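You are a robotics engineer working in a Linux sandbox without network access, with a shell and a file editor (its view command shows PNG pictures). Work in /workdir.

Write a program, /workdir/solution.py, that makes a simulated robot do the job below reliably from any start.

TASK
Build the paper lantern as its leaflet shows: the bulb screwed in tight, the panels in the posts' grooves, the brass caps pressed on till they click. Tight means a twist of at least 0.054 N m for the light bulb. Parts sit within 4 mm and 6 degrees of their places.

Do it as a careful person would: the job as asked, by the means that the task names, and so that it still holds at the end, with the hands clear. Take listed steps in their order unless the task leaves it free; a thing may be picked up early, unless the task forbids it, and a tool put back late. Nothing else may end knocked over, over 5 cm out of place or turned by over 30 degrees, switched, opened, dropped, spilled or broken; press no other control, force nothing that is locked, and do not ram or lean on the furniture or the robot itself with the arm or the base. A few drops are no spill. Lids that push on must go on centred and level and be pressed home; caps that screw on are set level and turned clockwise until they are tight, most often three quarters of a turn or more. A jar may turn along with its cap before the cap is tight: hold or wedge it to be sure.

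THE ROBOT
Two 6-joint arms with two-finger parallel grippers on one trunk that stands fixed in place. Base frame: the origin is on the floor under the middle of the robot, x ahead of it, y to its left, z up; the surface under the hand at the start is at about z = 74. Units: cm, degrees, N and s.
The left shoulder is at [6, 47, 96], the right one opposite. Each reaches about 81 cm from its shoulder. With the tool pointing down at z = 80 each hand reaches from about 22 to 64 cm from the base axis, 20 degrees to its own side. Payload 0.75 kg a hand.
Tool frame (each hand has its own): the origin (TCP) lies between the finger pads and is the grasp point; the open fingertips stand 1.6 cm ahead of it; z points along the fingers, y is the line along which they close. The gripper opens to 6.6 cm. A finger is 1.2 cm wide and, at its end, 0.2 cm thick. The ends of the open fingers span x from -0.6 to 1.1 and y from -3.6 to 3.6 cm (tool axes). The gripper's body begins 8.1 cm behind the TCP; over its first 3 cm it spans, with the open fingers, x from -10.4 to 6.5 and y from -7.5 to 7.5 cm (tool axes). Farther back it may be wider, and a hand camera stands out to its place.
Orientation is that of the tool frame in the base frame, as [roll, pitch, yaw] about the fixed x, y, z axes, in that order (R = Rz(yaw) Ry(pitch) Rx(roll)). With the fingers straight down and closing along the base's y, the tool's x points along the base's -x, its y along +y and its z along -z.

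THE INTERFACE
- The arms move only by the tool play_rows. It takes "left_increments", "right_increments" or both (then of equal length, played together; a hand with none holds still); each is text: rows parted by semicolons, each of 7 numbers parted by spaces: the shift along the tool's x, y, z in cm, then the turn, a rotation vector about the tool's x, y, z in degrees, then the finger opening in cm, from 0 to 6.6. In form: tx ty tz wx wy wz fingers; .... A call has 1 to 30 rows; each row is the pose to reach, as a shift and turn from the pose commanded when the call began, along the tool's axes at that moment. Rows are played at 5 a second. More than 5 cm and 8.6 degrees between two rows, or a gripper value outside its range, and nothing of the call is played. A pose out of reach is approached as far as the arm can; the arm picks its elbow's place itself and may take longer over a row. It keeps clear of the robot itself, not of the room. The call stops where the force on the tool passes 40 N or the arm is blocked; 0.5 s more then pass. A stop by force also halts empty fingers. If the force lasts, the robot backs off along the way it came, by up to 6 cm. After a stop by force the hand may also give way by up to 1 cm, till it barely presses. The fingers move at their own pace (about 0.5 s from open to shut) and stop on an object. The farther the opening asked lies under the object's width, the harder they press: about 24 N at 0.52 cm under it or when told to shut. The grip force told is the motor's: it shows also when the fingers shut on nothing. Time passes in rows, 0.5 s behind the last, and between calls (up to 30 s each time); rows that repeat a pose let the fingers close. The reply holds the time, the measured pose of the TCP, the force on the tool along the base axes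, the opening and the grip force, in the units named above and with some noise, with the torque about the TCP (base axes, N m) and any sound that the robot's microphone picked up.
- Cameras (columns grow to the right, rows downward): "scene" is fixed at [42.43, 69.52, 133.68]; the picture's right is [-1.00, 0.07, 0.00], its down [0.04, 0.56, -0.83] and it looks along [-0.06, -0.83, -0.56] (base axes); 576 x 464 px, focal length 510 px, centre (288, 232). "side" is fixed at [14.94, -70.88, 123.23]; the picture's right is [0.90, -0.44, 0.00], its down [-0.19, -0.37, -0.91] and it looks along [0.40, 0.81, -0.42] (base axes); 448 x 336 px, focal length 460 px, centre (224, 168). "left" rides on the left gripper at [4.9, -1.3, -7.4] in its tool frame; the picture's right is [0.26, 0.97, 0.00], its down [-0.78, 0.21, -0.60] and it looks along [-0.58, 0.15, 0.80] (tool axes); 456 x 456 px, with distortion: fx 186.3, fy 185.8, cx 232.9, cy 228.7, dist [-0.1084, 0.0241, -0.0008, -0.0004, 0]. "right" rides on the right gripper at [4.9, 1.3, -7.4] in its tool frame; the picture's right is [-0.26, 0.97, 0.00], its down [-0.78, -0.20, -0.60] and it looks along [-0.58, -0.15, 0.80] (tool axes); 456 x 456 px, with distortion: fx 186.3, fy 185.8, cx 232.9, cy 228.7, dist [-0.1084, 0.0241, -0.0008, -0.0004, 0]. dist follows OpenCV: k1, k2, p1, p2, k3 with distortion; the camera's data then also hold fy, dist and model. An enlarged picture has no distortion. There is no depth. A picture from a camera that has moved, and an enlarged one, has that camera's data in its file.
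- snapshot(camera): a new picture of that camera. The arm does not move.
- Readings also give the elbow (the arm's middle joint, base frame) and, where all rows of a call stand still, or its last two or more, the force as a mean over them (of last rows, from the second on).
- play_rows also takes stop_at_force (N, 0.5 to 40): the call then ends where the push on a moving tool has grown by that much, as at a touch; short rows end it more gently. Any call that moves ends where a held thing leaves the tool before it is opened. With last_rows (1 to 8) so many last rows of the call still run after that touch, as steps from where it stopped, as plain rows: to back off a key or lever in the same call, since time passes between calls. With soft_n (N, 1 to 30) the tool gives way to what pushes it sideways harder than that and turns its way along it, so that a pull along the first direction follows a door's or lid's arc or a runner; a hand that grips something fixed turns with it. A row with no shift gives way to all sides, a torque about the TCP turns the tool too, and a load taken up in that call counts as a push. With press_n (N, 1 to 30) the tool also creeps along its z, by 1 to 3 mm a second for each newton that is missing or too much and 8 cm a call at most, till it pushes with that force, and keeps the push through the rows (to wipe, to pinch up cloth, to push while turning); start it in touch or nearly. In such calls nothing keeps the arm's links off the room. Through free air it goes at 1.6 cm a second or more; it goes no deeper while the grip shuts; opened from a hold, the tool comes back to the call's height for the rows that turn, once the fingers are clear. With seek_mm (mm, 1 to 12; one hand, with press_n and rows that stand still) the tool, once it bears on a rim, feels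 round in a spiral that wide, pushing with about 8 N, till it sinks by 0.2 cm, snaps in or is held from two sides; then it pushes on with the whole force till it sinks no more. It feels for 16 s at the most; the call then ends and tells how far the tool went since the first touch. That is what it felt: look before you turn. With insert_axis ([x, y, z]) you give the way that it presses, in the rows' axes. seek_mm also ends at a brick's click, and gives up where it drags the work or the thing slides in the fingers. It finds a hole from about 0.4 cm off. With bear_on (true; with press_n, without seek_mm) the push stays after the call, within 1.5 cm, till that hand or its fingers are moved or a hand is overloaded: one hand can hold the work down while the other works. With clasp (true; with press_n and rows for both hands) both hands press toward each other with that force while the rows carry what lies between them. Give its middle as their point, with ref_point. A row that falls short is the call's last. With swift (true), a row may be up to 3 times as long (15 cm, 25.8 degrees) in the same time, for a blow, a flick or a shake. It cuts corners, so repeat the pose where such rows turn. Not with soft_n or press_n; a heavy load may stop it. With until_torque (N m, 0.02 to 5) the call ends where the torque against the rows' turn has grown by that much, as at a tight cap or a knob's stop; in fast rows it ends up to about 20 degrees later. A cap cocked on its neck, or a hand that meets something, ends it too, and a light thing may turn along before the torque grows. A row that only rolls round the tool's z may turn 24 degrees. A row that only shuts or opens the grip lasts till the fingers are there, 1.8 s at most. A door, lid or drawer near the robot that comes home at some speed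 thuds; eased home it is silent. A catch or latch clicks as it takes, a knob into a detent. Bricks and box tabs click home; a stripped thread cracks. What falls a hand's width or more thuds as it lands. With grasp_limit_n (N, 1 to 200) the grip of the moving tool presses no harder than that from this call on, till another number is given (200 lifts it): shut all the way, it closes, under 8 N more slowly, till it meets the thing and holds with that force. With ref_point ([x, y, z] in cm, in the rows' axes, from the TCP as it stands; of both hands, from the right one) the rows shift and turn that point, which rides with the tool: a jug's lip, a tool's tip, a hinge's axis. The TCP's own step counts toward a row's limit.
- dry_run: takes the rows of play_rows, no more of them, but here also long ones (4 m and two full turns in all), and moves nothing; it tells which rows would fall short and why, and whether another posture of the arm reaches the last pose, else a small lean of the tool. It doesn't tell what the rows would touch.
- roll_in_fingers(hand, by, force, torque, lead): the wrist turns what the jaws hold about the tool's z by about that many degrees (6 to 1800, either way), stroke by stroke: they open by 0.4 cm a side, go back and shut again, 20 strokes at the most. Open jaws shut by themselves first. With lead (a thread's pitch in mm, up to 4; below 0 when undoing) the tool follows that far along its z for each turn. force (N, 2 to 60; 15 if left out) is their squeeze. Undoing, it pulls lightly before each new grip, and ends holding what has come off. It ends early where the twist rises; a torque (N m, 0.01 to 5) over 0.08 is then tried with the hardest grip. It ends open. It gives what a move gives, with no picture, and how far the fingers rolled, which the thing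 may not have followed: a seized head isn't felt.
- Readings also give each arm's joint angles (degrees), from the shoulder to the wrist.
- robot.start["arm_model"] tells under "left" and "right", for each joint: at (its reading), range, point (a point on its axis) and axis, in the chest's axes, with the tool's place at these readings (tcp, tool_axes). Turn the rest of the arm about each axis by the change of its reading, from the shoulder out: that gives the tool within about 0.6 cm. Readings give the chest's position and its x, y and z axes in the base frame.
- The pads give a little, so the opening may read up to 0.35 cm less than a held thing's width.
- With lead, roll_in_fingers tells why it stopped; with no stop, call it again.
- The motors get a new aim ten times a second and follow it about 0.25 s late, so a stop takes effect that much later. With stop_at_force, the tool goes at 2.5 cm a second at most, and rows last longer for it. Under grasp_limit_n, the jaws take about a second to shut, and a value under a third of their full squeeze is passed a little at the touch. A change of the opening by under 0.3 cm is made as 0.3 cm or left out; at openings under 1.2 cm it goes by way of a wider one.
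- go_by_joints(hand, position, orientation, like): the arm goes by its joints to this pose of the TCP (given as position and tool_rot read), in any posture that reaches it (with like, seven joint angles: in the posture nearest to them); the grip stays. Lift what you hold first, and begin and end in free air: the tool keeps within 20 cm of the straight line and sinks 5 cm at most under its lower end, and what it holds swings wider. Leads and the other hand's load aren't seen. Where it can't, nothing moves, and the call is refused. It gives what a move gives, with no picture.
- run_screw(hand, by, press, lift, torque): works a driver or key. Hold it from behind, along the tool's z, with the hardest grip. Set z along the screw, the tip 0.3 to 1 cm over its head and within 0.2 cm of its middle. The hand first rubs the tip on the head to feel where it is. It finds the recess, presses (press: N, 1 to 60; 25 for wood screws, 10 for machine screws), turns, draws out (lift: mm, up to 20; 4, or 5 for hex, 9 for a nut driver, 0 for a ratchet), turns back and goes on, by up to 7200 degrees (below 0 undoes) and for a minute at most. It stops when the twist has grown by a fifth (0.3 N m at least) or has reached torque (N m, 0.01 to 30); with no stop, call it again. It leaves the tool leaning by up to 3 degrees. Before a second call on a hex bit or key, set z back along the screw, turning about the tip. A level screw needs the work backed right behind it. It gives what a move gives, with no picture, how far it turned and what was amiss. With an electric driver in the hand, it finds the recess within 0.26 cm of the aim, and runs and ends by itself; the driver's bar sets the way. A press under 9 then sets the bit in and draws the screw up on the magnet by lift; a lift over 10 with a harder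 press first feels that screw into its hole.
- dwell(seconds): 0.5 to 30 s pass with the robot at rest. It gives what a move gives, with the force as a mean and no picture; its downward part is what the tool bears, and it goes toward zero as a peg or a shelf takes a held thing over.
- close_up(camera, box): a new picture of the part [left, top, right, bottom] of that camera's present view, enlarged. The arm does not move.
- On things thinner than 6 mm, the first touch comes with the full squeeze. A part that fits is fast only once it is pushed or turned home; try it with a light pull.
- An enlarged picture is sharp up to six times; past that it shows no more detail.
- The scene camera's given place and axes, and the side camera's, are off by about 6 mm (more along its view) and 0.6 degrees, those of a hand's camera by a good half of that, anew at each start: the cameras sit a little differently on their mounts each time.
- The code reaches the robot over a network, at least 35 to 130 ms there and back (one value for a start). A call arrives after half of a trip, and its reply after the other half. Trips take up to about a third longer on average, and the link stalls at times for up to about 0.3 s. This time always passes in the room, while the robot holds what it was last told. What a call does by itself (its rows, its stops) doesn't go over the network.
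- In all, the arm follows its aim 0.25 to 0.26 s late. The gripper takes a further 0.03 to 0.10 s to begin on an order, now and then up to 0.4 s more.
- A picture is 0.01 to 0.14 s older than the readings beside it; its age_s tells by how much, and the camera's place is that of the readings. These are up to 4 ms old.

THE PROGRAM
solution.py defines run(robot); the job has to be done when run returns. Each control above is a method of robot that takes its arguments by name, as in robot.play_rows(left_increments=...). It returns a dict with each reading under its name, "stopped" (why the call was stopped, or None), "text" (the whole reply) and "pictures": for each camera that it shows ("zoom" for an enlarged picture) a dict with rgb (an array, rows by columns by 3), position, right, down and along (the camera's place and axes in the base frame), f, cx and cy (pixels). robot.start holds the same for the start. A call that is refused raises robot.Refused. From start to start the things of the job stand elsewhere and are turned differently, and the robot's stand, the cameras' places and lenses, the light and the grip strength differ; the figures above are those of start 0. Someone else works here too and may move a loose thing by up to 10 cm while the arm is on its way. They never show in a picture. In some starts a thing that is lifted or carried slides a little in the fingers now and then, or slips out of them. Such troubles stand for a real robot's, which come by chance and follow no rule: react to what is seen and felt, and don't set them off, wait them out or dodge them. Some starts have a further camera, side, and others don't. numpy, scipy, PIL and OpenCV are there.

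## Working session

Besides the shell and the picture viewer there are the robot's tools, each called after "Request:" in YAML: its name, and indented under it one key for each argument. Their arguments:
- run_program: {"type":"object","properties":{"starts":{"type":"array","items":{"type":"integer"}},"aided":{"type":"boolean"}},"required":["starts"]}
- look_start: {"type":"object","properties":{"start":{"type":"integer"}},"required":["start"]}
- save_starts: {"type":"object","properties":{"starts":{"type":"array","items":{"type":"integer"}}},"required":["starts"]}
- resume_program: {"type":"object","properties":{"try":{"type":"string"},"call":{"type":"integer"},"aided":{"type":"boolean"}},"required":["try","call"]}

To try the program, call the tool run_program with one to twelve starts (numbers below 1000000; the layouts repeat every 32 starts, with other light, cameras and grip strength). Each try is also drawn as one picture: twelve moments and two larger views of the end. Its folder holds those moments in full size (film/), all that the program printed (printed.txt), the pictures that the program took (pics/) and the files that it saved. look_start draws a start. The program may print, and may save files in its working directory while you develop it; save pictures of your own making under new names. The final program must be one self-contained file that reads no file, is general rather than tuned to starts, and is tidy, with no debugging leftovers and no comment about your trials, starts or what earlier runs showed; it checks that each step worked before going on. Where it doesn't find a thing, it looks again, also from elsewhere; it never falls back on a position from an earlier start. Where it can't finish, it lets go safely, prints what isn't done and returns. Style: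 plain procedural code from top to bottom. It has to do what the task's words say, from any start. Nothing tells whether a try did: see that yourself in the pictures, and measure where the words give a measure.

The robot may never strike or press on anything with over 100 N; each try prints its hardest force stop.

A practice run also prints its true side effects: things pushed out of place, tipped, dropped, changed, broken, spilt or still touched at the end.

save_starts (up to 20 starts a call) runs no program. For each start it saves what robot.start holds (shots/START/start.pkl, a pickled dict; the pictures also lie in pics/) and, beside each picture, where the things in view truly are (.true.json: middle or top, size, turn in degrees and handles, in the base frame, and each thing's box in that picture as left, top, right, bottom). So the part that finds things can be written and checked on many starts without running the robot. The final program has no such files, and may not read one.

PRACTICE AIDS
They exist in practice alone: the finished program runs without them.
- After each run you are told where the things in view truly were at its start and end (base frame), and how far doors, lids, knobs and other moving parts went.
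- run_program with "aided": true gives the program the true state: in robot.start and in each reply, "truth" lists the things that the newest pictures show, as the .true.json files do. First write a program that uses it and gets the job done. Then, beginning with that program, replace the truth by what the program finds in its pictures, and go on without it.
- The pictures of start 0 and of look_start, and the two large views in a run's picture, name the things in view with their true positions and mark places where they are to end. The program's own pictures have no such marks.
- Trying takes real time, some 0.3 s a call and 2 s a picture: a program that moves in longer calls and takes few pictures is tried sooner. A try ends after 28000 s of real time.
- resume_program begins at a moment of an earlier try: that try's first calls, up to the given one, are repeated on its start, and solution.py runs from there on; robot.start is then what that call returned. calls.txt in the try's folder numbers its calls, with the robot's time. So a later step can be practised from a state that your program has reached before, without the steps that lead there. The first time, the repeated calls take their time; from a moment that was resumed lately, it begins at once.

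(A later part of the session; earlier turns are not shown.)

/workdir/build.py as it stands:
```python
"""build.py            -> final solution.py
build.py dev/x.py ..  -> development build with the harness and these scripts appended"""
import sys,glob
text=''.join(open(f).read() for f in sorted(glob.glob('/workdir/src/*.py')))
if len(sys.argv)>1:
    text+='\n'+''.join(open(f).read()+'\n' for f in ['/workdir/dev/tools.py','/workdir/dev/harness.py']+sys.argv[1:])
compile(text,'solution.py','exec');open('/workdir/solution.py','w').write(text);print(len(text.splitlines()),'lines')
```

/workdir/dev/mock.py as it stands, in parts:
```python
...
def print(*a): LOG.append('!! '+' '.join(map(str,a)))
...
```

Request:
run_program:
  starts: [202,203,204,205,206,207,208,209,210,211,212,213]

```text
start 202: the program ran to its end; ended at 1066 s after 613 calls; force stops 0; side effects: none; picture: runs/067_start202/film.png
truly, at the start (base frame, cm): lantern base middle [47.3, 0.6, 76.4], turned -175.0 degrees; lantern post middle [30.5, 18.3, 82.8], turned -90.0 degrees; lantern post middle [30.5, 13.1, 82.8], turned 90.0 degrees; lantern post middle [30.5, 7.9, 82.8], turned 0.0 degrees; lantern post middle [30.5, 2.7, 82.8], turned -90.0 degrees; paper panel middle [42.3, 15.0, 81.1], turned -90.0 degrees; paper panel middle [46.7, 15.0, 81.1], turned -90.0 degrees; paper panel middle [50.3, 15.0, 81.1], turned -90.0 degrees; paper panel middle [54.7, 15.0, 81.1], turned -90.0 degrees; lantern top frame middle [47.6, -21.9, 76.3], turned -19.0 degrees; light bulb middle [31.4, -8.0, 75.5], turned -84.0 degrees; brass post cap middle [30.0, 26.5, 74.8], turned -31.0 degrees; brass post cap middle [35.3, 5.5, 74.8], turned -87.0 degrees; brass post cap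 middle [37.6, -10.4, 74.8], turned 99.0 degrees; brass post cap middle [53.8, -10.2, 74.8], turned -179.0 degrees; white valve middle [37.2, -34.3, 78.2], turned -90.0 degrees
truly, at the end (base frame, cm): lantern base middle [33.0, -9.5, 76.4], turned -152.0 degrees; lantern post middle [25.6, -7.3, 83.6], turned -62.0 degrees; lantern post middle [30.7, -16.8, 83.6], turned 28.0 degrees; lantern post middle [40.3, -11.7, 83.6], turned 118.0 degrees; lantern post middle [35.2, -2.2, 83.6], turned -152.0 degrees; paper panel middle [30.4, -4.7, 83.5], turned -152.0 degrees; paper panel middle [35.5, -14.3, 83.5], turned -152.0 degrees; paper panel middle [37.7, -6.9, 83.5], turned -62.0 degrees; paper panel middle [28.2, -12.0, 83.5], turned -62.0 degrees; lantern top frame middle [33.0, -9.5, 92.6], turned -62.0 degrees; light bulb middle [33.0, -9.5, 80.7], turned -69.0 degrees; brass post cap middle [35.2, -2.2, 92.7], turned 73.0 degrees; brass post cap middle [25.6, -7.3, 92.7], turned 152.0 degrees; brass post cap middle [40.3, -11.7, 92.7], turned -80.0 degrees; brass post cap middle [30.7, -16.8, 92.7], turned -106.0 degrees; yellow valve middle [31.6, -34.3, 78.2], turned -90.0 degrees
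Trouble: cap 4 is not where it was.
The lantern is built.

start 203: the program ran to its end; ended at 1420 s after 905 calls; force stops 0; side effects: none; picture: runs/067_start203/film.png
truly, at the start (base frame, cm): lantern base middle [52.7, 3.0, 76.4], turned 27.0 degrees; lantern post middle [35.5, 23.3, 82.8], turned -90.0 degrees; lantern post middle [35.5, 18.1, 82.8], turned 90.0 degrees; lantern post middle [35.5, 12.9, 82.8], turned 0.0 degrees; lantern post middle [35.5, 7.7, 82.8], turned -90.0 degrees; paper panel middle [47.3, 20.0, 81.1], turned -90.0 degrees; paper panel middle [51.7, 20.0, 81.1], turned -90.0 degrees; paper panel middle [55.3, 20.0, 81.1], turned -90.0 degrees; paper panel middle [59.7, 20.0, 81.1], turned -90.0 degrees; lantern top frame middle [58.6, -17.8, 76.3], turned -104.0 degrees; light bulb middle [31.4, -21.2, 75.5], turned -94.0 degrees; brass post cap middle [43.3, -9.9, 74.8], turned -25.0 degrees; brass post cap middle [34.1, -9.7, 74.8], turned -156.0 degrees; brass post cap middle [40.7, 1.0, 74.8], turned -93.0 degrees; brass post cap middle [44.3, -21.7, 74.8], turned -77.0 degrees; yellow valve middle [36.6, -29.2, 78.2], turned -90.0 degrees
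truly, at the end (base frame, cm): lantern base middle [45.7, 6.2, 76.4], turned 1.0 degrees; lantern post middle [51.0, 11.7, 83.6], turned -179.0 degrees; lantern post middle [51.2, 0.9, 83.6], turned 91.0 degrees; lantern post middle [40.4, 0.7, 83.6], turned 1.0 degrees; lantern post middle [40.2, 11.5, 83.6], turned -89.0 degrees; paper panel middle [45.6, 11.6, 83.5], turned 1.0 degrees; paper panel middle [40.3, 6.2, 83.5], turned 91.0 degrees; paper panel middle [45.8, 0.8, 83.5], turned 1.0 degrees; paper panel middle [51.1, 6.3, 83.5], turned -89.0 degrees; lantern top frame middle [45.7, 6.2, 92.6], turned -89.0 degrees; light bulb middle [45.7, 6.2, 80.7], turned -96.0 degrees; brass post cap middle [51.2, 0.9, 92.7], turned -90.0 degrees; brass post cap middle [40.2, 11.5, 92.7], turned -147.0 degrees; brass post cap middle [51.0, 11.7, 92.7], turned -89.0 degrees; brass post cap middle [40.4, 0.7, 92.7], turned -179.0 degrees; tube shield middle [36.6, -34.7, 78.3], turned 90.0 degrees
The lantern is built.

start 204: the program ran to its end; ended at 1524 s after 819 calls; force stops 0; side effects: none; picture: runs/067_start204/film.png
truly, at the start (base frame, cm): lantern base middle [51.8, -2.5, 76.4], turned 150.0 degrees; lantern post middle [30.5, 18.3, 82.8], turned -90.0 degrees; lantern post middle [30.5, 13.1, 82.8], turned 90.0 degrees; lantern post middle [30.5, 7.9, 82.8], turned 0.0 degrees; lantern post middle [30.5, 2.7, 82.8], turned -90.0 degrees; paper panel middle [42.3, 15.0, 81.1], turned -90.0 degrees; paper panel middle [46.7, 15.0, 81.1], turned -90.0 degrees; paper panel middle [50.3, 15.0, 81.1], turned -90.0 degrees; paper panel middle [54.7, 15.0, 81.1], turned -90.0 degrees; lantern top frame middle [54.6,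 -23.7, 76.3], turned -98.0 degrees; light bulb middle [36.7, -28.2, 75.5], turned -79.0 degrees; brass post cap middle [36.0, 8.3, 74.8], turned 7.0 degrees; brass post cap middle [32.1, -17.7, 74.8], turned 87.0 degrees; brass post cap middle [36.4, -0.3, 74.8], turned -51.0 degrees; brass post cap middle [35.2, -9.4, 74.8], turned 171.0 degrees; yellow valve middle [31.6, -34.3, 78.2], turned -90.0 degrees
truly, at the end (base frame, cm): lantern base middle [39.6, -2.6, 76.4], turned 177.0 degrees; lantern post middle [33.9, -7.8, 83.6], turned -3.0 degrees; lantern post middle [45.3, 2.6, 83.6], turned 177.0 degrees; lantern post middle [44.7, -8.3, 83.6], turned 87.0 degrees; lantern post middle [34.4, 3.0, 83.6], turned -92.0 degrees; paper panel middle [39.3, -8.0, 83.5], turned -2.0 degrees; paper panel middle [45.0, -2.9, 83.5], turned -93.0 degrees; paper panel middle [34.2, -2.4, 83.5], turned -93.0 degrees; paper panel middle [39.8, 2.8, 83.5], turned -2.0 degrees; lantern top frame middle [39.6, -2.6, 92.6], turned 87.0 degrees; light bulb middle [39.6, -2.6, 80.7], turned -70.0 degrees; brass post cap middle [45.3, 2.6, 92.7], turned 67.0 degrees; brass post cap middle [34.4, 3.0, 92.7], turned -170.0 degrees; brass post cap middle [33.9, -7.8, 92.7], turned 100.0 degrees; brass post cap middle [44.7, -8.3, 92.7], turned -67.0 degrees; yellow valve middle [31.6, -34.3, 78.2], turned -90.0 degrees
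Trouble: cap 1 is no longer in the hand.
Trouble: cap 1 is not where it was.
The lantern is built.

start 205: the program ran to its end; ended at 1141 s after 678 calls; force stops 0; side effects: none; picture: runs/067_start205/film.png
truly, at the start (base frame, cm): lantern base middle [50.0, -0.4, 76.4], turned 179.0 degrees; lantern post middle [35.5, 23.3, 82.8], turned -90.0 degrees; lantern post middle [35.5, 18.1, 82.8], turned 90.0 degrees; lantern post middle [35.5, 12.9, 82.8], turned 0.0 degrees; lantern post middle [35.5, 7.7, 82.8], turned -90.0 degrees; paper panel middle [47.3, 20.0, 81.1], turned -90.0 degrees; paper panel middle [51.7, 20.0, 81.1], turned -90.0 degrees; paper panel middle [55.3, 20.0, 81.1], turned -90.0 degrees; paper panel middle [59.7, 20.0, 81.1], turned -90.0 degrees; lantern top frame middle [53.1, -17.3, 76.3], turned 9.0 degrees; light bulb middle [29.3, -25.6, 75.5], turned -150.0 degrees; brass post cap middle [30.6, 0.2, 74.8], turned 121.0 degrees; brass post cap middle [37.6, 1.0, 74.8], turned 24.0 degrees; brass post cap middle [28.3, 15.4, 74.8], turned 30.0 degrees; brass post cap middle [62.3, -5.6, 74.8], turned 78.0 degrees; yellow valve middle [36.6, -29.3, 78.2], turned -90.0 degrees
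truly, at the end (base frame, cm): lantern base middle [45.7, 6.4, 76.4], turned 179.0 degrees; lantern post middle [51.1, 11.7, 83.6], turned 180.0 degrees; lantern post middle [51.0, 1.0, 83.6], turned 89.0 degrees; lantern post middle [40.3, 11.9, 83.6], turned -91.0 degrees; lantern post middle [40.2, 1.1, 83.6], turned -1.0 degrees; paper panel middle [45.7, 1.0, 83.5], turned -1.0 degrees; paper panel middle [45.7, 11.8, 83.5], turned -1.0 degrees; paper panel middle [40.3, 6.6, 83.5], turned -91.0 degrees; paper panel middle [51.1, 6.3, 83.5], turned -90.0 degrees; lantern top frame middle [45.7, 6.4, 92.6], turned 90.0 degrees; light bulb middle [45.7, 6.4, 80.7], turned -70.0 degrees; brass post cap middle [40.3, 11.9, 92.7], turned 117.0 degrees; brass post cap middle [51.0, 0.9, 92.7], turned 131.0 degrees; brass post cap middle [51.1, 11.7, 92.7], turned 90.0 degrees; brass post cap middle [40.2, 1.1, 92.7], turned -73.0 degrees; tube shield middle [36.6, -34.8, 78.3], turned 90.0 degrees
Trouble: cap 4 is no longer in the hand.
The lantern is built.

start 206: the program ran to its end; ended at 1132 s after 628 calls; force stops 0; side effects: none; picture: runs/067_start206/film.png
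truly, at the start (base frame, cm): lantern base middle [48.0, -2.2, 76.4], turned -92.0 degrees; lantern post middle [30.5, 18.3, 82.8], turned -90.0 degrees; lantern post middle [30.5, 13.1, 82.8], turned 90.0 degrees; lantern post middle [30.5, 7.9, 82.8], turned 0.0 degrees; lantern post middle [30.5, 2.7, 82.8], turned -90.0 degrees; paper panel middle [42.3, 15.0, 81.1], turned -90.0 degrees; paper panel middle [46.7, 15.0, 81.1], turned -90.0 degrees; paper panel middle [50.3, 15.0, 81.1], turned -90.0 degrees; paper panel middle [54.7, 15.0, 81.1], turned -90.0 degrees; lantern top frame middle [52.7, -21.2, 76.3], turned -173.0 degrees; light bulb middle [39.5, -24.4, 75.5], turned -67.0 degrees; brass post cap middle [27.9, 32.7, 74.8], turned 4.0 degrees; brass post cap middle [30.9, -5.8, 74.8], turned 115.0 degrees; brass post cap middle [60.6, 0.9, 74.8], turned 99.0 degrees; brass post cap middle [31.2, -17.8, 74.8], turned -138.0 degrees; white valve middle [37.2, -34.2, 78.2], turned -90.0 degrees
truly, at the end (base frame, cm): lantern base middle [40.3, -2.3, 76.4], turned -105.0 degrees; lantern post middle [33.7, -6.1, 83.6], turned -15.0 degrees; lantern post middle [46.9, 1.5, 83.6], turned 165.0 degrees; lantern post middle [44.1, -8.9, 83.6], turned 75.0 degrees; lantern post middle [36.5, 4.3, 83.6], turned -105.0 degrees; paper panel middle [35.1, -0.9, 83.5], turned -105.0 degrees; paper panel middle [41.7, 3.0, 83.5], turned -15.0 degrees; paper panel middle [38.9, -7.5, 83.5], turned -15.0 degrees; paper panel middle [45.5, -3.8, 83.5], turned -105.0 degrees; lantern top frame middle [40.3, -2.3, 92.6], turned 75.0 degrees; light bulb middle [40.3, -2.3, 80.7], turned -74.0 degrees; brass post cap middle [36.5, 4.3, 92.7], turned 28.0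 degrees; brass post cap middle [46.9, 1.5, 92.7], turned -66.0 degrees; brass post cap middle [33.7, -6.1, 92.7], turned 100.0 degrees; brass post cap middle [44.1, -8.9, 92.7], turned -91.0 degrees; yellow valve middle [31.6, -34.2, 78.2], turned -90.0 degrees
Trouble: frame is not where it was.
The lantern is built.

start 207: the program ran to its end; ended at 1240 s after 693 calls; force stops 0; side effects: none; picture: runs/067_start207/film.png
truly, at the start (base frame, cm): lantern base middle [40.8, 0.3, 76.4], turned 174.0 degrees; lantern post middle [30.5, 23.3, 82.8], turned -90.0 degrees; lantern post middle [30.5, 18.1, 82.8], turned 90.0 degrees; lantern post middle [30.5, 12.9, 82.8], turned 0.0 degrees; lantern post middle [30.5, 7.7, 82.8], turned -90.0 degrees; paper panel middle [42.3, 20.0, 81.1], turned -90.0 degrees; paper panel middle [46.7, 20.0, 81.1], turned -90.0 degrees; paper panel middle [50.3, 20.0, 81.1], turned -90.0 degrees; paper panel middle [54.7, 20.0, 81.1], turned -90.0 degrees; lantern top frame middle [51.3, -18.0, 76.3], turned -166.0 degrees; light bulb middle [58.9, 4.7, 75.5], turned -24.0 degrees; brass post cap middle [25.6, -2.0, 74.8], turned 65.0 degrees; brass post cap middle [38.4, -12.2, 74.8], turned 103.0 degrees; brass post cap middle [60.3, -4.4, 74.8], turned 159.0 degrees; brass post cap middle [27.2, -9.4, 74.8], turned -122.0 degrees; yellow valve middle [31.6, -29.2, 78.2], turned -90.0 degrees
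truly, at the end (base frame, cm): lantern base middle [40.5, 6.2, 76.4], turned 179.0 degrees; lantern post middle [35.0, 0.9, 83.6], turned -1.0 degrees; lantern post middle [46.1, 11.5, 83.6], turned 179.0 degrees; lantern post middle [35.2, 11.7, 83.6], turned -91.0 degrees; lantern post middle [45.9, 0.7, 83.6], turned 89.0 degrees; paper panel middle [40.6, 11.6, 83.5], turned 179.0 degrees; paper panel middle [46.0, 6.1, 83.5], turned -91.0 degrees; paper panel middle [35.1, 6.3, 83.5], turned 89.0 degrees; paper panel middle [40.4, 0.8, 83.5], turned -2.0 degrees; lantern top frame middle [40.6, 6.2, 92.6], turned -91.0 degrees; light bulb middle [40.5, 6.2, 80.7], turned -83.0 degrees; brass post cap middle [46.1, 11.5, 92.7], turned 76.0 degrees; brass post cap middle [35.0, 0.9, 92.7], turned -155.0 degrees; brass post cap middle [35.3, 11.7, 92.7], turned -137.0 degrees; brass post cap middle [45.9, 0.7, 92.7], turned -101.0 degrees; tube shield middle [31.6, -34.7, 78.3], turned 90.0 degrees
The lantern is built.

start 208: the program ran to its end; ended at 1178 s after 734 calls; force stops 0; side effects: none; picture: runs/067_start208/film.png
truly, at the start (base frame, cm): lantern base middle [53.2, 0.4, 76.4], turned 87.0 degrees; lantern post middle [35.5, 23.3, 82.8], turned -90.0 degrees; lantern post middle [35.5, 18.1, 82.8], turned 90.0 degrees; lantern post middle [35.5, 12.9, 82.8], turned 0.0 degrees; lantern post middle [35.5, 7.7, 82.8], turned -90.0 degrees; paper panel middle [47.3, 20.0, 81.1], turned -90.0 degrees; paper panel middle [51.7, 20.0, 81.1], turned -90.0 degrees; paper panel middle [55.3, 20.0, 81.1], turned -90.0 degrees; paper panel middle [59.7, 20.0, 81.1], turned -90.0 degrees; lantern top frame middle [53.8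, -18.5, 76.3], turned 100.0 degrees; light bulb middle [34.6, -23.0, 75.5], turned 4.0 degrees; brass post cap middle [34.4, -12.9, 74.8], turned 46.0 degrees; brass post cap middle [36.5, -7.2, 74.8], turned 4.0 degrees; brass post cap middle [34.4, -3.0, 74.8], turned -36.0 degrees; brass post cap middle [42.5, -19.0, 74.8], turned -48.0 degrees; yellow valve middle [36.6, -29.2, 78.2], turned -90.0 degrees
truly, at the end (base frame, cm): lantern base middle [45.8, 6.3, 76.4], turned 90.0 degrees; lantern post middle [51.1, 11.7, 83.6], turned -180.0 degrees; lantern post middle [51.2, 0.9, 83.6], turned 90.0 degrees; lantern post middle [40.4, 0.9, 83.6], turned 0.0 degrees; lantern post middle [40.3, 11.7, 83.6], turned -90.0 degrees; paper panel middle [51.2, 6.4, 83.5], turned -90.0 degrees; paper panel middle [45.7, 11.7, 83.5], turned -180.0 degrees; paper panel middle [40.4, 6.3, 83.5], turned -90.0 degrees; paper panel middle [45.7, 0.9, 83.5], turned 0.0 degrees; lantern top frame middle [45.7, 6.2, 92.6], turned -90.0 degrees; light bulb middle [45.8, 6.3, 80.7], turned -107.0 degrees; brass post cap middle [40.4, 0.8, 92.7], turned -140.0 degrees; brass post cap middle [51.2, 0.9, 92.7], turned -49.0 degrees; brass post cap middle [51.1, 11.7, 92.7], turned -122.0 degrees; brass post cap middle [40.3, 11.7, 92.7], turned -134.0 degrees; tube shield middle [36.6, -34.7, 78.3], turned 90.0 degrees
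Trouble: cap 4 is not where it was.
The lantern is built.

start 209: the program ran to its end; ended at 1069 s after 642 calls; force stops 0; side effects: none; picture: runs/067_start209/film.png
truly, at the start (base frame, cm): lantern base middle [49.4, -19.3, 76.4], turned -80.0 degrees; lantern post middle [35.5, 3.3, 82.8], turned -90.0 degrees; lantern post middle [35.5, -1.9, 82.8], turned 90.0 degrees; lantern post middle [35.5, -7.1, 82.8], turned 0.0 degrees; lantern post middle [35.5, -12.3, 82.8], turned -90.0 degrees; paper panel middle [47.3, 0.0, 81.1], turned -90.0 degrees; paper panel middle [51.7, 0.0, 81.1], turned -90.0 degrees; paper panel middle [55.3, 0.0, 81.1], turned -90.0 degrees; paper panel middle [59.7, 0.0, 81.1], turned -90.0 degrees; lantern top frame middle [48.1, -37.4, 76.3], turned 83.0 degrees; light bulb middle [33.8, -43.7, 75.5], turned -18.0 degrees; brass post cap middle [37.1, -25.3, 74.8], turned 101.0 degrees; brass post cap middle [41.4, 4.9, 74.8], turned 79.0 degrees; brass post cap middle [62.6, -22.9, 74.8], turned 136.0 degrees; brass post cap middle [65.8, -8.9, 74.8], turned -98.0 degrees; white valve middle [42.2, -49.3, 78.2], turned -90.0 degrees
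truly, at the end (base frame, cm): lantern base middle [44.7, -14.2, 76.4], turned -92.0 degrees; lantern post middle [39.5, -8.7, 83.6], turned -92.0 degrees; lantern post middle [50.3, -9.0, 83.6], turned 178.0 degrees; lantern post middle [50.0, -19.8, 83.6], turned 88.0 degrees; lantern post middle [39.2, -19.5, 83.6], turned -2.0 degrees; paper panel middle [44.5, -19.6, 83.5], turned 178.0 degrees; paper panel middle [50.1, -14.4, 83.5], turned -92.0 degrees; paper panel middle [39.3, -14.2, 83.5], turned -92.0 degrees; paper panel middle [44.9, -8.9, 83.5], turned 178.0 degrees; lantern top frame middle [44.7, -14.2, 92.6], turned 88.0 degrees; light bulb middle [44.7, -14.2, 80.7], turned -17.0 degrees; brass post cap middle [39.1, -19.5, 92.7], turned -176.0 degrees; brass post cap middle [39.5, -8.7, 92.7], turned 87.0 degrees; brass post cap middle [50.0, -19.8, 92.7], turned -64.0 degrees; brass post cap middle [50.3, -9.0, 92.7], turned -104.0 degrees
The lantern is built.

start 210: the program ran to its end; ended at 1075 s after 604 calls; force stops 0; side effects: none; picture: runs/067_start210/film.png
truly, at the start (base frame, cm): lantern base middle [45.1, -6.9, 76.4], turned -92.0 degrees; lantern post middle [30.5, 13.3, 82.8], turned -90.0 degrees; lantern post middle [30.5, 8.1, 82.8], turned 90.0 degrees; lantern post middle [30.5, 2.9, 82.8], turned 0.0 degrees; lantern post middle [30.5, -2.3, 82.8], turned -90.0 degrees; paper panel middle [42.3, 10.0, 81.1], turned -90.0 degrees; paper panel middle [46.7, 10.0, 81.1], turned -90.0 degrees; paper panel middle [50.3, 10.0, 81.1], turned -90.0 degrees; paper panel middle [54.7, 10.0, 81.1], turned -90.0 degrees; lantern top frame middle [45.0, -24.8, 76.3], turned -168.0 degrees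; light bulb middle [30.4, -19.8, 75.5], turned 132.0 degrees; brass post cap middle [61.2, -21.2, 74.8], turned -30.0 degrees; brass post cap middle [60.6, -13.9, 74.8], turned 156.0 degrees; brass post cap middle [31.5, -9.1, 74.8], turned 93.0 degrees; brass post cap middle [25.6, -13.1, 74.8], turned -77.0 degrees; yellow valve middle [31.6, -39.3, 78.2], turned -90.0 degrees
truly, at the end (base frame, cm): lantern base middle [41.6, -4.0, 76.4], turned -90.0 degrees; lantern post middle [36.3, 1.5, 83.6], turned -91.0 degrees; lantern post middle [47.1, 1.3, 83.6], turned 180.0 degrees; lantern post middle [47.0, -9.4, 83.6], turned 89.0 degrees; lantern post middle [36.2, -9.3, 83.6], turned 0.0 degrees; paper panel middle [41.6, -9.4, 83.5], turned 179.0 degrees; paper panel middle [47.0, -4.1, 83.5], turned -90.0 degrees; paper panel middle [36.2, -3.9, 83.5], turned -90.0 degrees; paper panel middle [41.7, 1.4, 83.5], turned -1.0 degrees; lantern top frame middle [41.7, -4.0, 92.6], turned -90.0 degrees; light bulb middle [41.6, -4.0, 80.7], turned -62.0 degrees; brass post cap middle [47.0, -9.4, 92.7], turned -102.0 degrees; brass post cap middle [36.3, 1.5, 92.7], turned 159.0 degrees; brass post cap middle [36.2, -9.3, 92.7], turned 147.0 degrees; brass post cap middle [47.0, 1.3, 92.7], turned -85.0 degrees; yellow valve middle [31.6, -39.3, 78.2], turned -90.0 degrees
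Trouble: cap 4 is no longer in the hand.
The lantern is built.

start 211: the program ran to its end; ended at 1170 s after 671 calls; force stops 0; side effects: none; picture: runs/067_start211/film.png
truly, at the start (base frame, cm): lantern base middle [50.0, 0.8, 76.4], turned 180.0 degrees; lantern post middle [30.5, 18.3, 82.8], turned -90.0 degrees; lantern post middle [30.5, 13.1, 82.8], turned 90.0 degrees; lantern post middle [30.5, 7.9, 82.8], turned 0.0 degrees; lantern post middle [30.5, 2.7, 82.8], turned -90.0 degrees; paper panel middle [42.3, 15.0, 81.1], turned -90.0 degrees; paper panel middle [46.7, 15.0, 81.1], turned -90.0 degrees; paper panel middle [50.3, 15.0, 81.1], turned -90.0 degrees; paper panel middle [54.7, 15.0, 81.1], turned -90.0 degrees; lantern top frame middle [44.7, -16.9, 76.3], turned 164.0 degrees; light bulb middle [36.4, 6.2, 75.5], turned 137.0 degrees; brass post cap middle [35.6, 11.8, 74.8], turned 158.0 degrees; brass post cap middle [40.5, -28.4, 74.8], turned 133.0 degrees; brass post cap middle [61.4, -8.6, 74.8], turned -128.0 degrees; brass post cap middle [38.5, -5.2, 74.8], turned 52.0 degrees; yellow valve middle [31.6, -34.3, 78.2], turned -90.0 degrees
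truly, at the end (base frame, cm): lantern base middle [39.8, -1.6, 76.4], turned 165.0 degrees; lantern post middle [36.0, 5.1, 83.6], turned -106.0 degrees; lantern post middle [43.6, -8.2, 83.6], turned 75.0 degrees; lantern post middle [46.5, 2.2, 83.6], turned 165.0 degrees; lantern post middle [33.2, -5.3, 83.6], turned -15.0 degrees; paper panel middle [41.3, 3.6, 83.5], turned -15.0 degrees; paper panel middle [34.6, -0.2, 83.5], turned -105.0 degrees; paper panel middle [45.1, -3.0, 83.5], turned -105.0 degrees; paper panel middle [38.3, -6.7, 83.5], turned -16.0 degrees; lantern top frame middle [39.8, -1.5, 92.6], turned -105.0 degrees; light bulb middle [39.8, -1.6, 80.7], turned -121.0 degrees; brass post cap middle [36.0, 5.0, 92.7], turned 93.0 degrees; brass post cap middle [33.2, -5.3, 92.7], turned 149.0 degrees; brass post cap middle [43.6, -8.2, 92.7], turned -95.0 degrees; brass post cap middle [46.5, 2.2, 92.7], turned -104.0 degrees; yellow valve middle [31.6, -34.3, 78.2], turned -90.0 degrees
The lantern is built.

start 212: the program ran to its end; ended at 1213 s after 649 calls; force stops 0; side effects: none; picture: runs/067_start212/film.png
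truly, at the start (base frame, cm): lantern base middle [50.5, 2.0, 76.4], turned -90.0 degrees; lantern post middle [35.5, 23.3, 82.8], turned -90.0 degrees; lantern post middle [35.5, 18.1, 82.8], turned 90.0 degrees; lantern post middle [35.5, 12.9, 82.8], turned 0.0 degrees; lantern post middle [35.5, 7.7, 82.8], turned -90.0 degrees; paper panel middle [47.3, 20.0, 81.1], turned -90.0 degrees; paper panel middle [51.7, 20.0, 81.1], turned -90.0 degrees; paper panel middle [55.3, 20.0, 81.1], turned -90.0 degrees; paper panel middle [59.7, 20.0, 81.1], turned -90.0 degrees; lantern top frame middle [50.0, -16.2, 76.3], turned 43.0 degrees; light bulb middle [38.3, -2.1, 75.5], turned -109.0 degrees; brass post cap middle [60.5, 7.3, 74.8], turned 130.0 degrees; brass post cap middle [31.0, -11.1, 74.8], turned 134.0 degrees; brass post cap middle [30.4, 3.8, 74.8], turned -14.0 degrees; brass post cap middle [32.0, -2.4, 74.8], turned -15.0 degrees; yellow valve middle [36.6, -29.3, 78.2], turned -90.0 degrees
truly, at the end (base frame, cm): lantern base middle [36.1, -5.9, 76.4], turned -106.0 degrees; lantern post middle [29.5, -9.6, 83.6], turned -16.0 degrees; lantern post middle [32.4, 0.8, 83.6], turned -106.0 degrees; lantern post middle [42.8, -2.1, 83.6], turned 164.0 degrees; lantern post middle [39.8, -12.5, 83.6], turned 74.0 degrees; paper panel middle [37.6, -0.7, 83.5], turned 164.0 degrees; paper panel middle [34.7, -11.1, 83.5], turned -16.0 degrees; paper panel middle [41.3, -7.4, 83.5], turned -106.0 degrees; paper panel middle [30.9, -4.5, 83.5], turned -106.0 degrees; lantern top frame middle [36.1, -5.9, 92.6], turned 74.0 degrees; light bulb middle [36.1, -5.9, 80.7], turned -35.0 degrees; brass post cap middle [42.8, -2.1, 92.7], turned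 105.0 degrees; brass post cap middle [29.5, -9.6, 92.7], turned 164.0 degrees; brass post cap middle [32.4, 0.7, 92.7], turned 155.0 degrees; brass post cap middle [39.8, -12.5, 92.7], turned -67.0 degrees
The lantern is built.

start 213: the program ran to its end; ended at 1245 s after 714 calls; force stops 0; side effects: none; picture: runs/067_start213/film.png
truly, at the start (base frame, cm): lantern base middle [51.9, -2.2, 76.4], turned 116.0 degrees; lantern post middle [30.5, 18.3, 82.8], turned -90.0 degrees; lantern post middle [30.5, 13.1, 82.8], turned 90.0 degrees; lantern post middle [30.5, 7.9, 82.8], turned 0.0 degrees; lantern post middle [30.5, 2.7, 82.8], turned -90.0 degrees; paper panel middle [42.3, 15.0, 81.1], turned -90.0 degrees; paper panel middle [46.7, 15.0, 81.1], turned -90.0 degrees; paper panel middle [50.3, 15.0, 81.1], turned -90.0 degrees; paper panel middle [54.7, 15.0, 81.1], turned -90.0 degrees; lantern top frame middle [49.7, -21.9, 76.3], turned -83.0 degrees; light bulb middle [36.8, -24.6, 75.5], turned -112.0 degrees; brass post cap middle [31.6, -15.3, 74.8], turned 92.0 degrees; brass post cap middle [36.5, -5.1, 74.8], turned 109.0 degrees; brass post cap middle [24.9, 15.8, 74.8], turned -120.0 degrees; brass post cap middle [29.6, -5.1, 74.8], turned -103.0 degrees; yellow valve middle [31.6, -34.3, 78.2], turned -90.0 degrees
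truly, at the end (base frame, cm): lantern base middle [40.1, 2.1, 76.4], turned 89.0 degrees; lantern post middle [34.8, 7.5, 83.6], turned -91.0 degrees; lantern post middle [45.5, -3.4, 83.6], turned 89.0 degrees; lantern post middle [45.6, 7.4, 83.6], turned 179.0 degrees; lantern post middle [34.7, -3.3, 83.6], turned -1.0 degrees; paper panel middle [40.2, 7.5, 83.5], turned -1.0 degrees; paper panel middle [34.7, 2.2, 83.5], turned 89.0 degrees; paper panel middle [40.0, -3.4, 83.5], turned -1.0 degrees; paper panel middle [45.5, 1.9, 83.5], turned -91.0 degrees; lantern top frame middle [40.1, 2.1, 92.6], turned 89.0 degrees; light bulb middle [40.1, 2.1, 80.7], turned -82.0 degrees; brass post cap middle [34.8, 7.5, 92.7], turned -167.0 degrees; brass post cap middle [34.7, -3.3, 92.7], turned -144.0 degrees; brass post cap middle [45.6, 7.4, 92.7], turned 6.0 degrees; brass post cap middle [45.5, -3.4, 92.7], turned -117.0 degrees; yellow valve middle [31.6, -34.3, 78.2], turned -90.0 degrees
Trouble: cap 4 lies the other way round in the hand.
The lantern is built.
```

```bash
cd /workdir && diff -rq src /tmp/src_067; python3 - <<'E'
import glob,re
for f in sorted(glob.glob('/workdir/runs/06[47]_*/log.txt')):
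    t=open(f).read()
    tq=[float(x) for x in re.findall(r'roll_wrist \d+ tq (\S+)',t)]
    print(f.split('/')[3],'first twist',tq[:2],'last twist',tq[-2:],'snaps',len(re.findall(r'heard: [^|\n]*snap',t)),'other sounds',set(re.findall(r'heard: ([^|\n]*)',t))-{'snap','snap '})
E
```

```text
064_start187 first twist [0.05, 0.03] last twist [0.17, 0.13] snaps 4 other sounds set()
064_start191 first twist [0.0, -0.02] last twist [0.12, 0.15] snaps 4 other sounds set()
064_start192 first twist [0.0, 0.0] last twist [0.38, 0.31] snaps 4 other sounds set()
064_start193 first twist [0.0, 0.04] last twist [0.19, 0.17] snaps 3 other sounds set()
064_start194 first twist [-0.01, -0.01] last twist [0.18, 0.24] snaps 4 other sounds set()
064_start195 first twist [0.04, 0.01] last twist [0.25, 0.2] snaps 4 other sounds set()
064_start196 first twist [0.05, 0.04] last twist [0.26, 0.3] snaps 4 other sounds set()
064_start197 first twist [0.05, 0.01] last twist [0.21, 0.36] snaps 4 other sounds set()
064_start198 first twist [-0.01, 0.02] last twist [0.14, 0.18] snaps 4 other sounds set()
064_start199 first twist [0.04, 0.07] last twist [0.23, 0.18] snaps 4 other sounds set()
064_start200 first twist [0.01, 0.0] last twist [0.18, 0.24] snaps 4 other sounds set()
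064_start201 first twist [0.06, 0.02] last twist [0.21, 0.22] snaps 4 other sounds set()
067_start202 first twist [0.03, 0.04] last twist [0.14, 0.33] snaps 4 other sounds set()
067_start203 first twist [0.03, 0.06] last twist [0.18, 0.13] snaps 4 other sounds set()
067_start204 first twist [0.08, 0.03] last twist [0.23, 0.28] snaps 4 other sounds set()
067_start205 first twist [0.05, 0.04] last twist [0.28, 0.26] snaps 4 other sounds set()
067_start206 first twist [0.03, 0.0] last twist [0.19, 0.15] snaps 4 other sounds set()
067_start207 first twist [0.02, 0.07] last twist [0.22, 0.16] snaps 4 other sounds set()
067_start208 first twist [0.0, 0.04] last twist [0.2, 0.2] snaps 4 other sounds set()
067_start209 first twist [0.04, 0.01] last twist [0.19, 0.21] snaps 4 other sounds set()
067_start210 first twist [0.01, 0.01] last twist [0.14, 0.12] snaps 4 other sounds set()
067_start211 first twist [0.02, 0.04] last twist [0.25, 0.29] snaps 4 other sounds set()
067_start212 first twist [0.04, 0.02] last twist [0.19, 0.3] snaps 4 other sounds set()
067_start213 first twist [0.06, 0.02] last twist [0.3, 0.17] snaps 4 other sounds set()
```

```bash
cd /workdir && python3 build.py && awk 'length>120' solution.py | wc -l && grep -nE "open\(|pickle|truth|import |print\(" solution.py | cut -c1-130; python3 - <<'E'
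import ast,re,collections
t=open('/workdir/solution.py').read();m=ast.parse(t)
names=[n.name for n in m.body if isinstance(n,ast.FunctionDef)]
names+=[x.id for n in m.body if isinstance(n,ast.Assign) for g in n.targets for x in ast.walk(g) if isinstance(x,ast.Name)]
print('unused',[n for n in names if len(re.findall(r'\b%s\b'%n,t))<2],'twice',[n for n,c in collections.Counter(names).items() if c>1])
E
md5sum solution.py; cp solution.py /tmp/solution_068.py
```

```text
3147 lines
0
7:import itertools
9:import cv2
10:import numpy as np
11:from scipy.sparse.csgraph import dijkstra
12:from scipy.spatial import cKDTree
13:from scipy.spatial.transform import Rotation
3096:            print(f"Trouble: {trouble}.")
3145:            print(f"Stopped: {trouble}.")
3147:    print("Not done: " + ", ".join(left) + "." if left else "The lantern is built.")
unused [] twice []
62544ed7bb32bfba68770ba36b9c9a4f  solution.py
```

```bash
cd /workdir && md5sum solution.py /tmp/solution_068.py && wc -l solution.py && python3 -m py_compile solution.py && echo ok
```

```text
62544ed7bb32bfba68770ba36b9c9a4f  solution.py
62544ed7bb32bfba68770ba36b9c9a4f  /tmp/solution_068.py
3147 solution.py
ok
```

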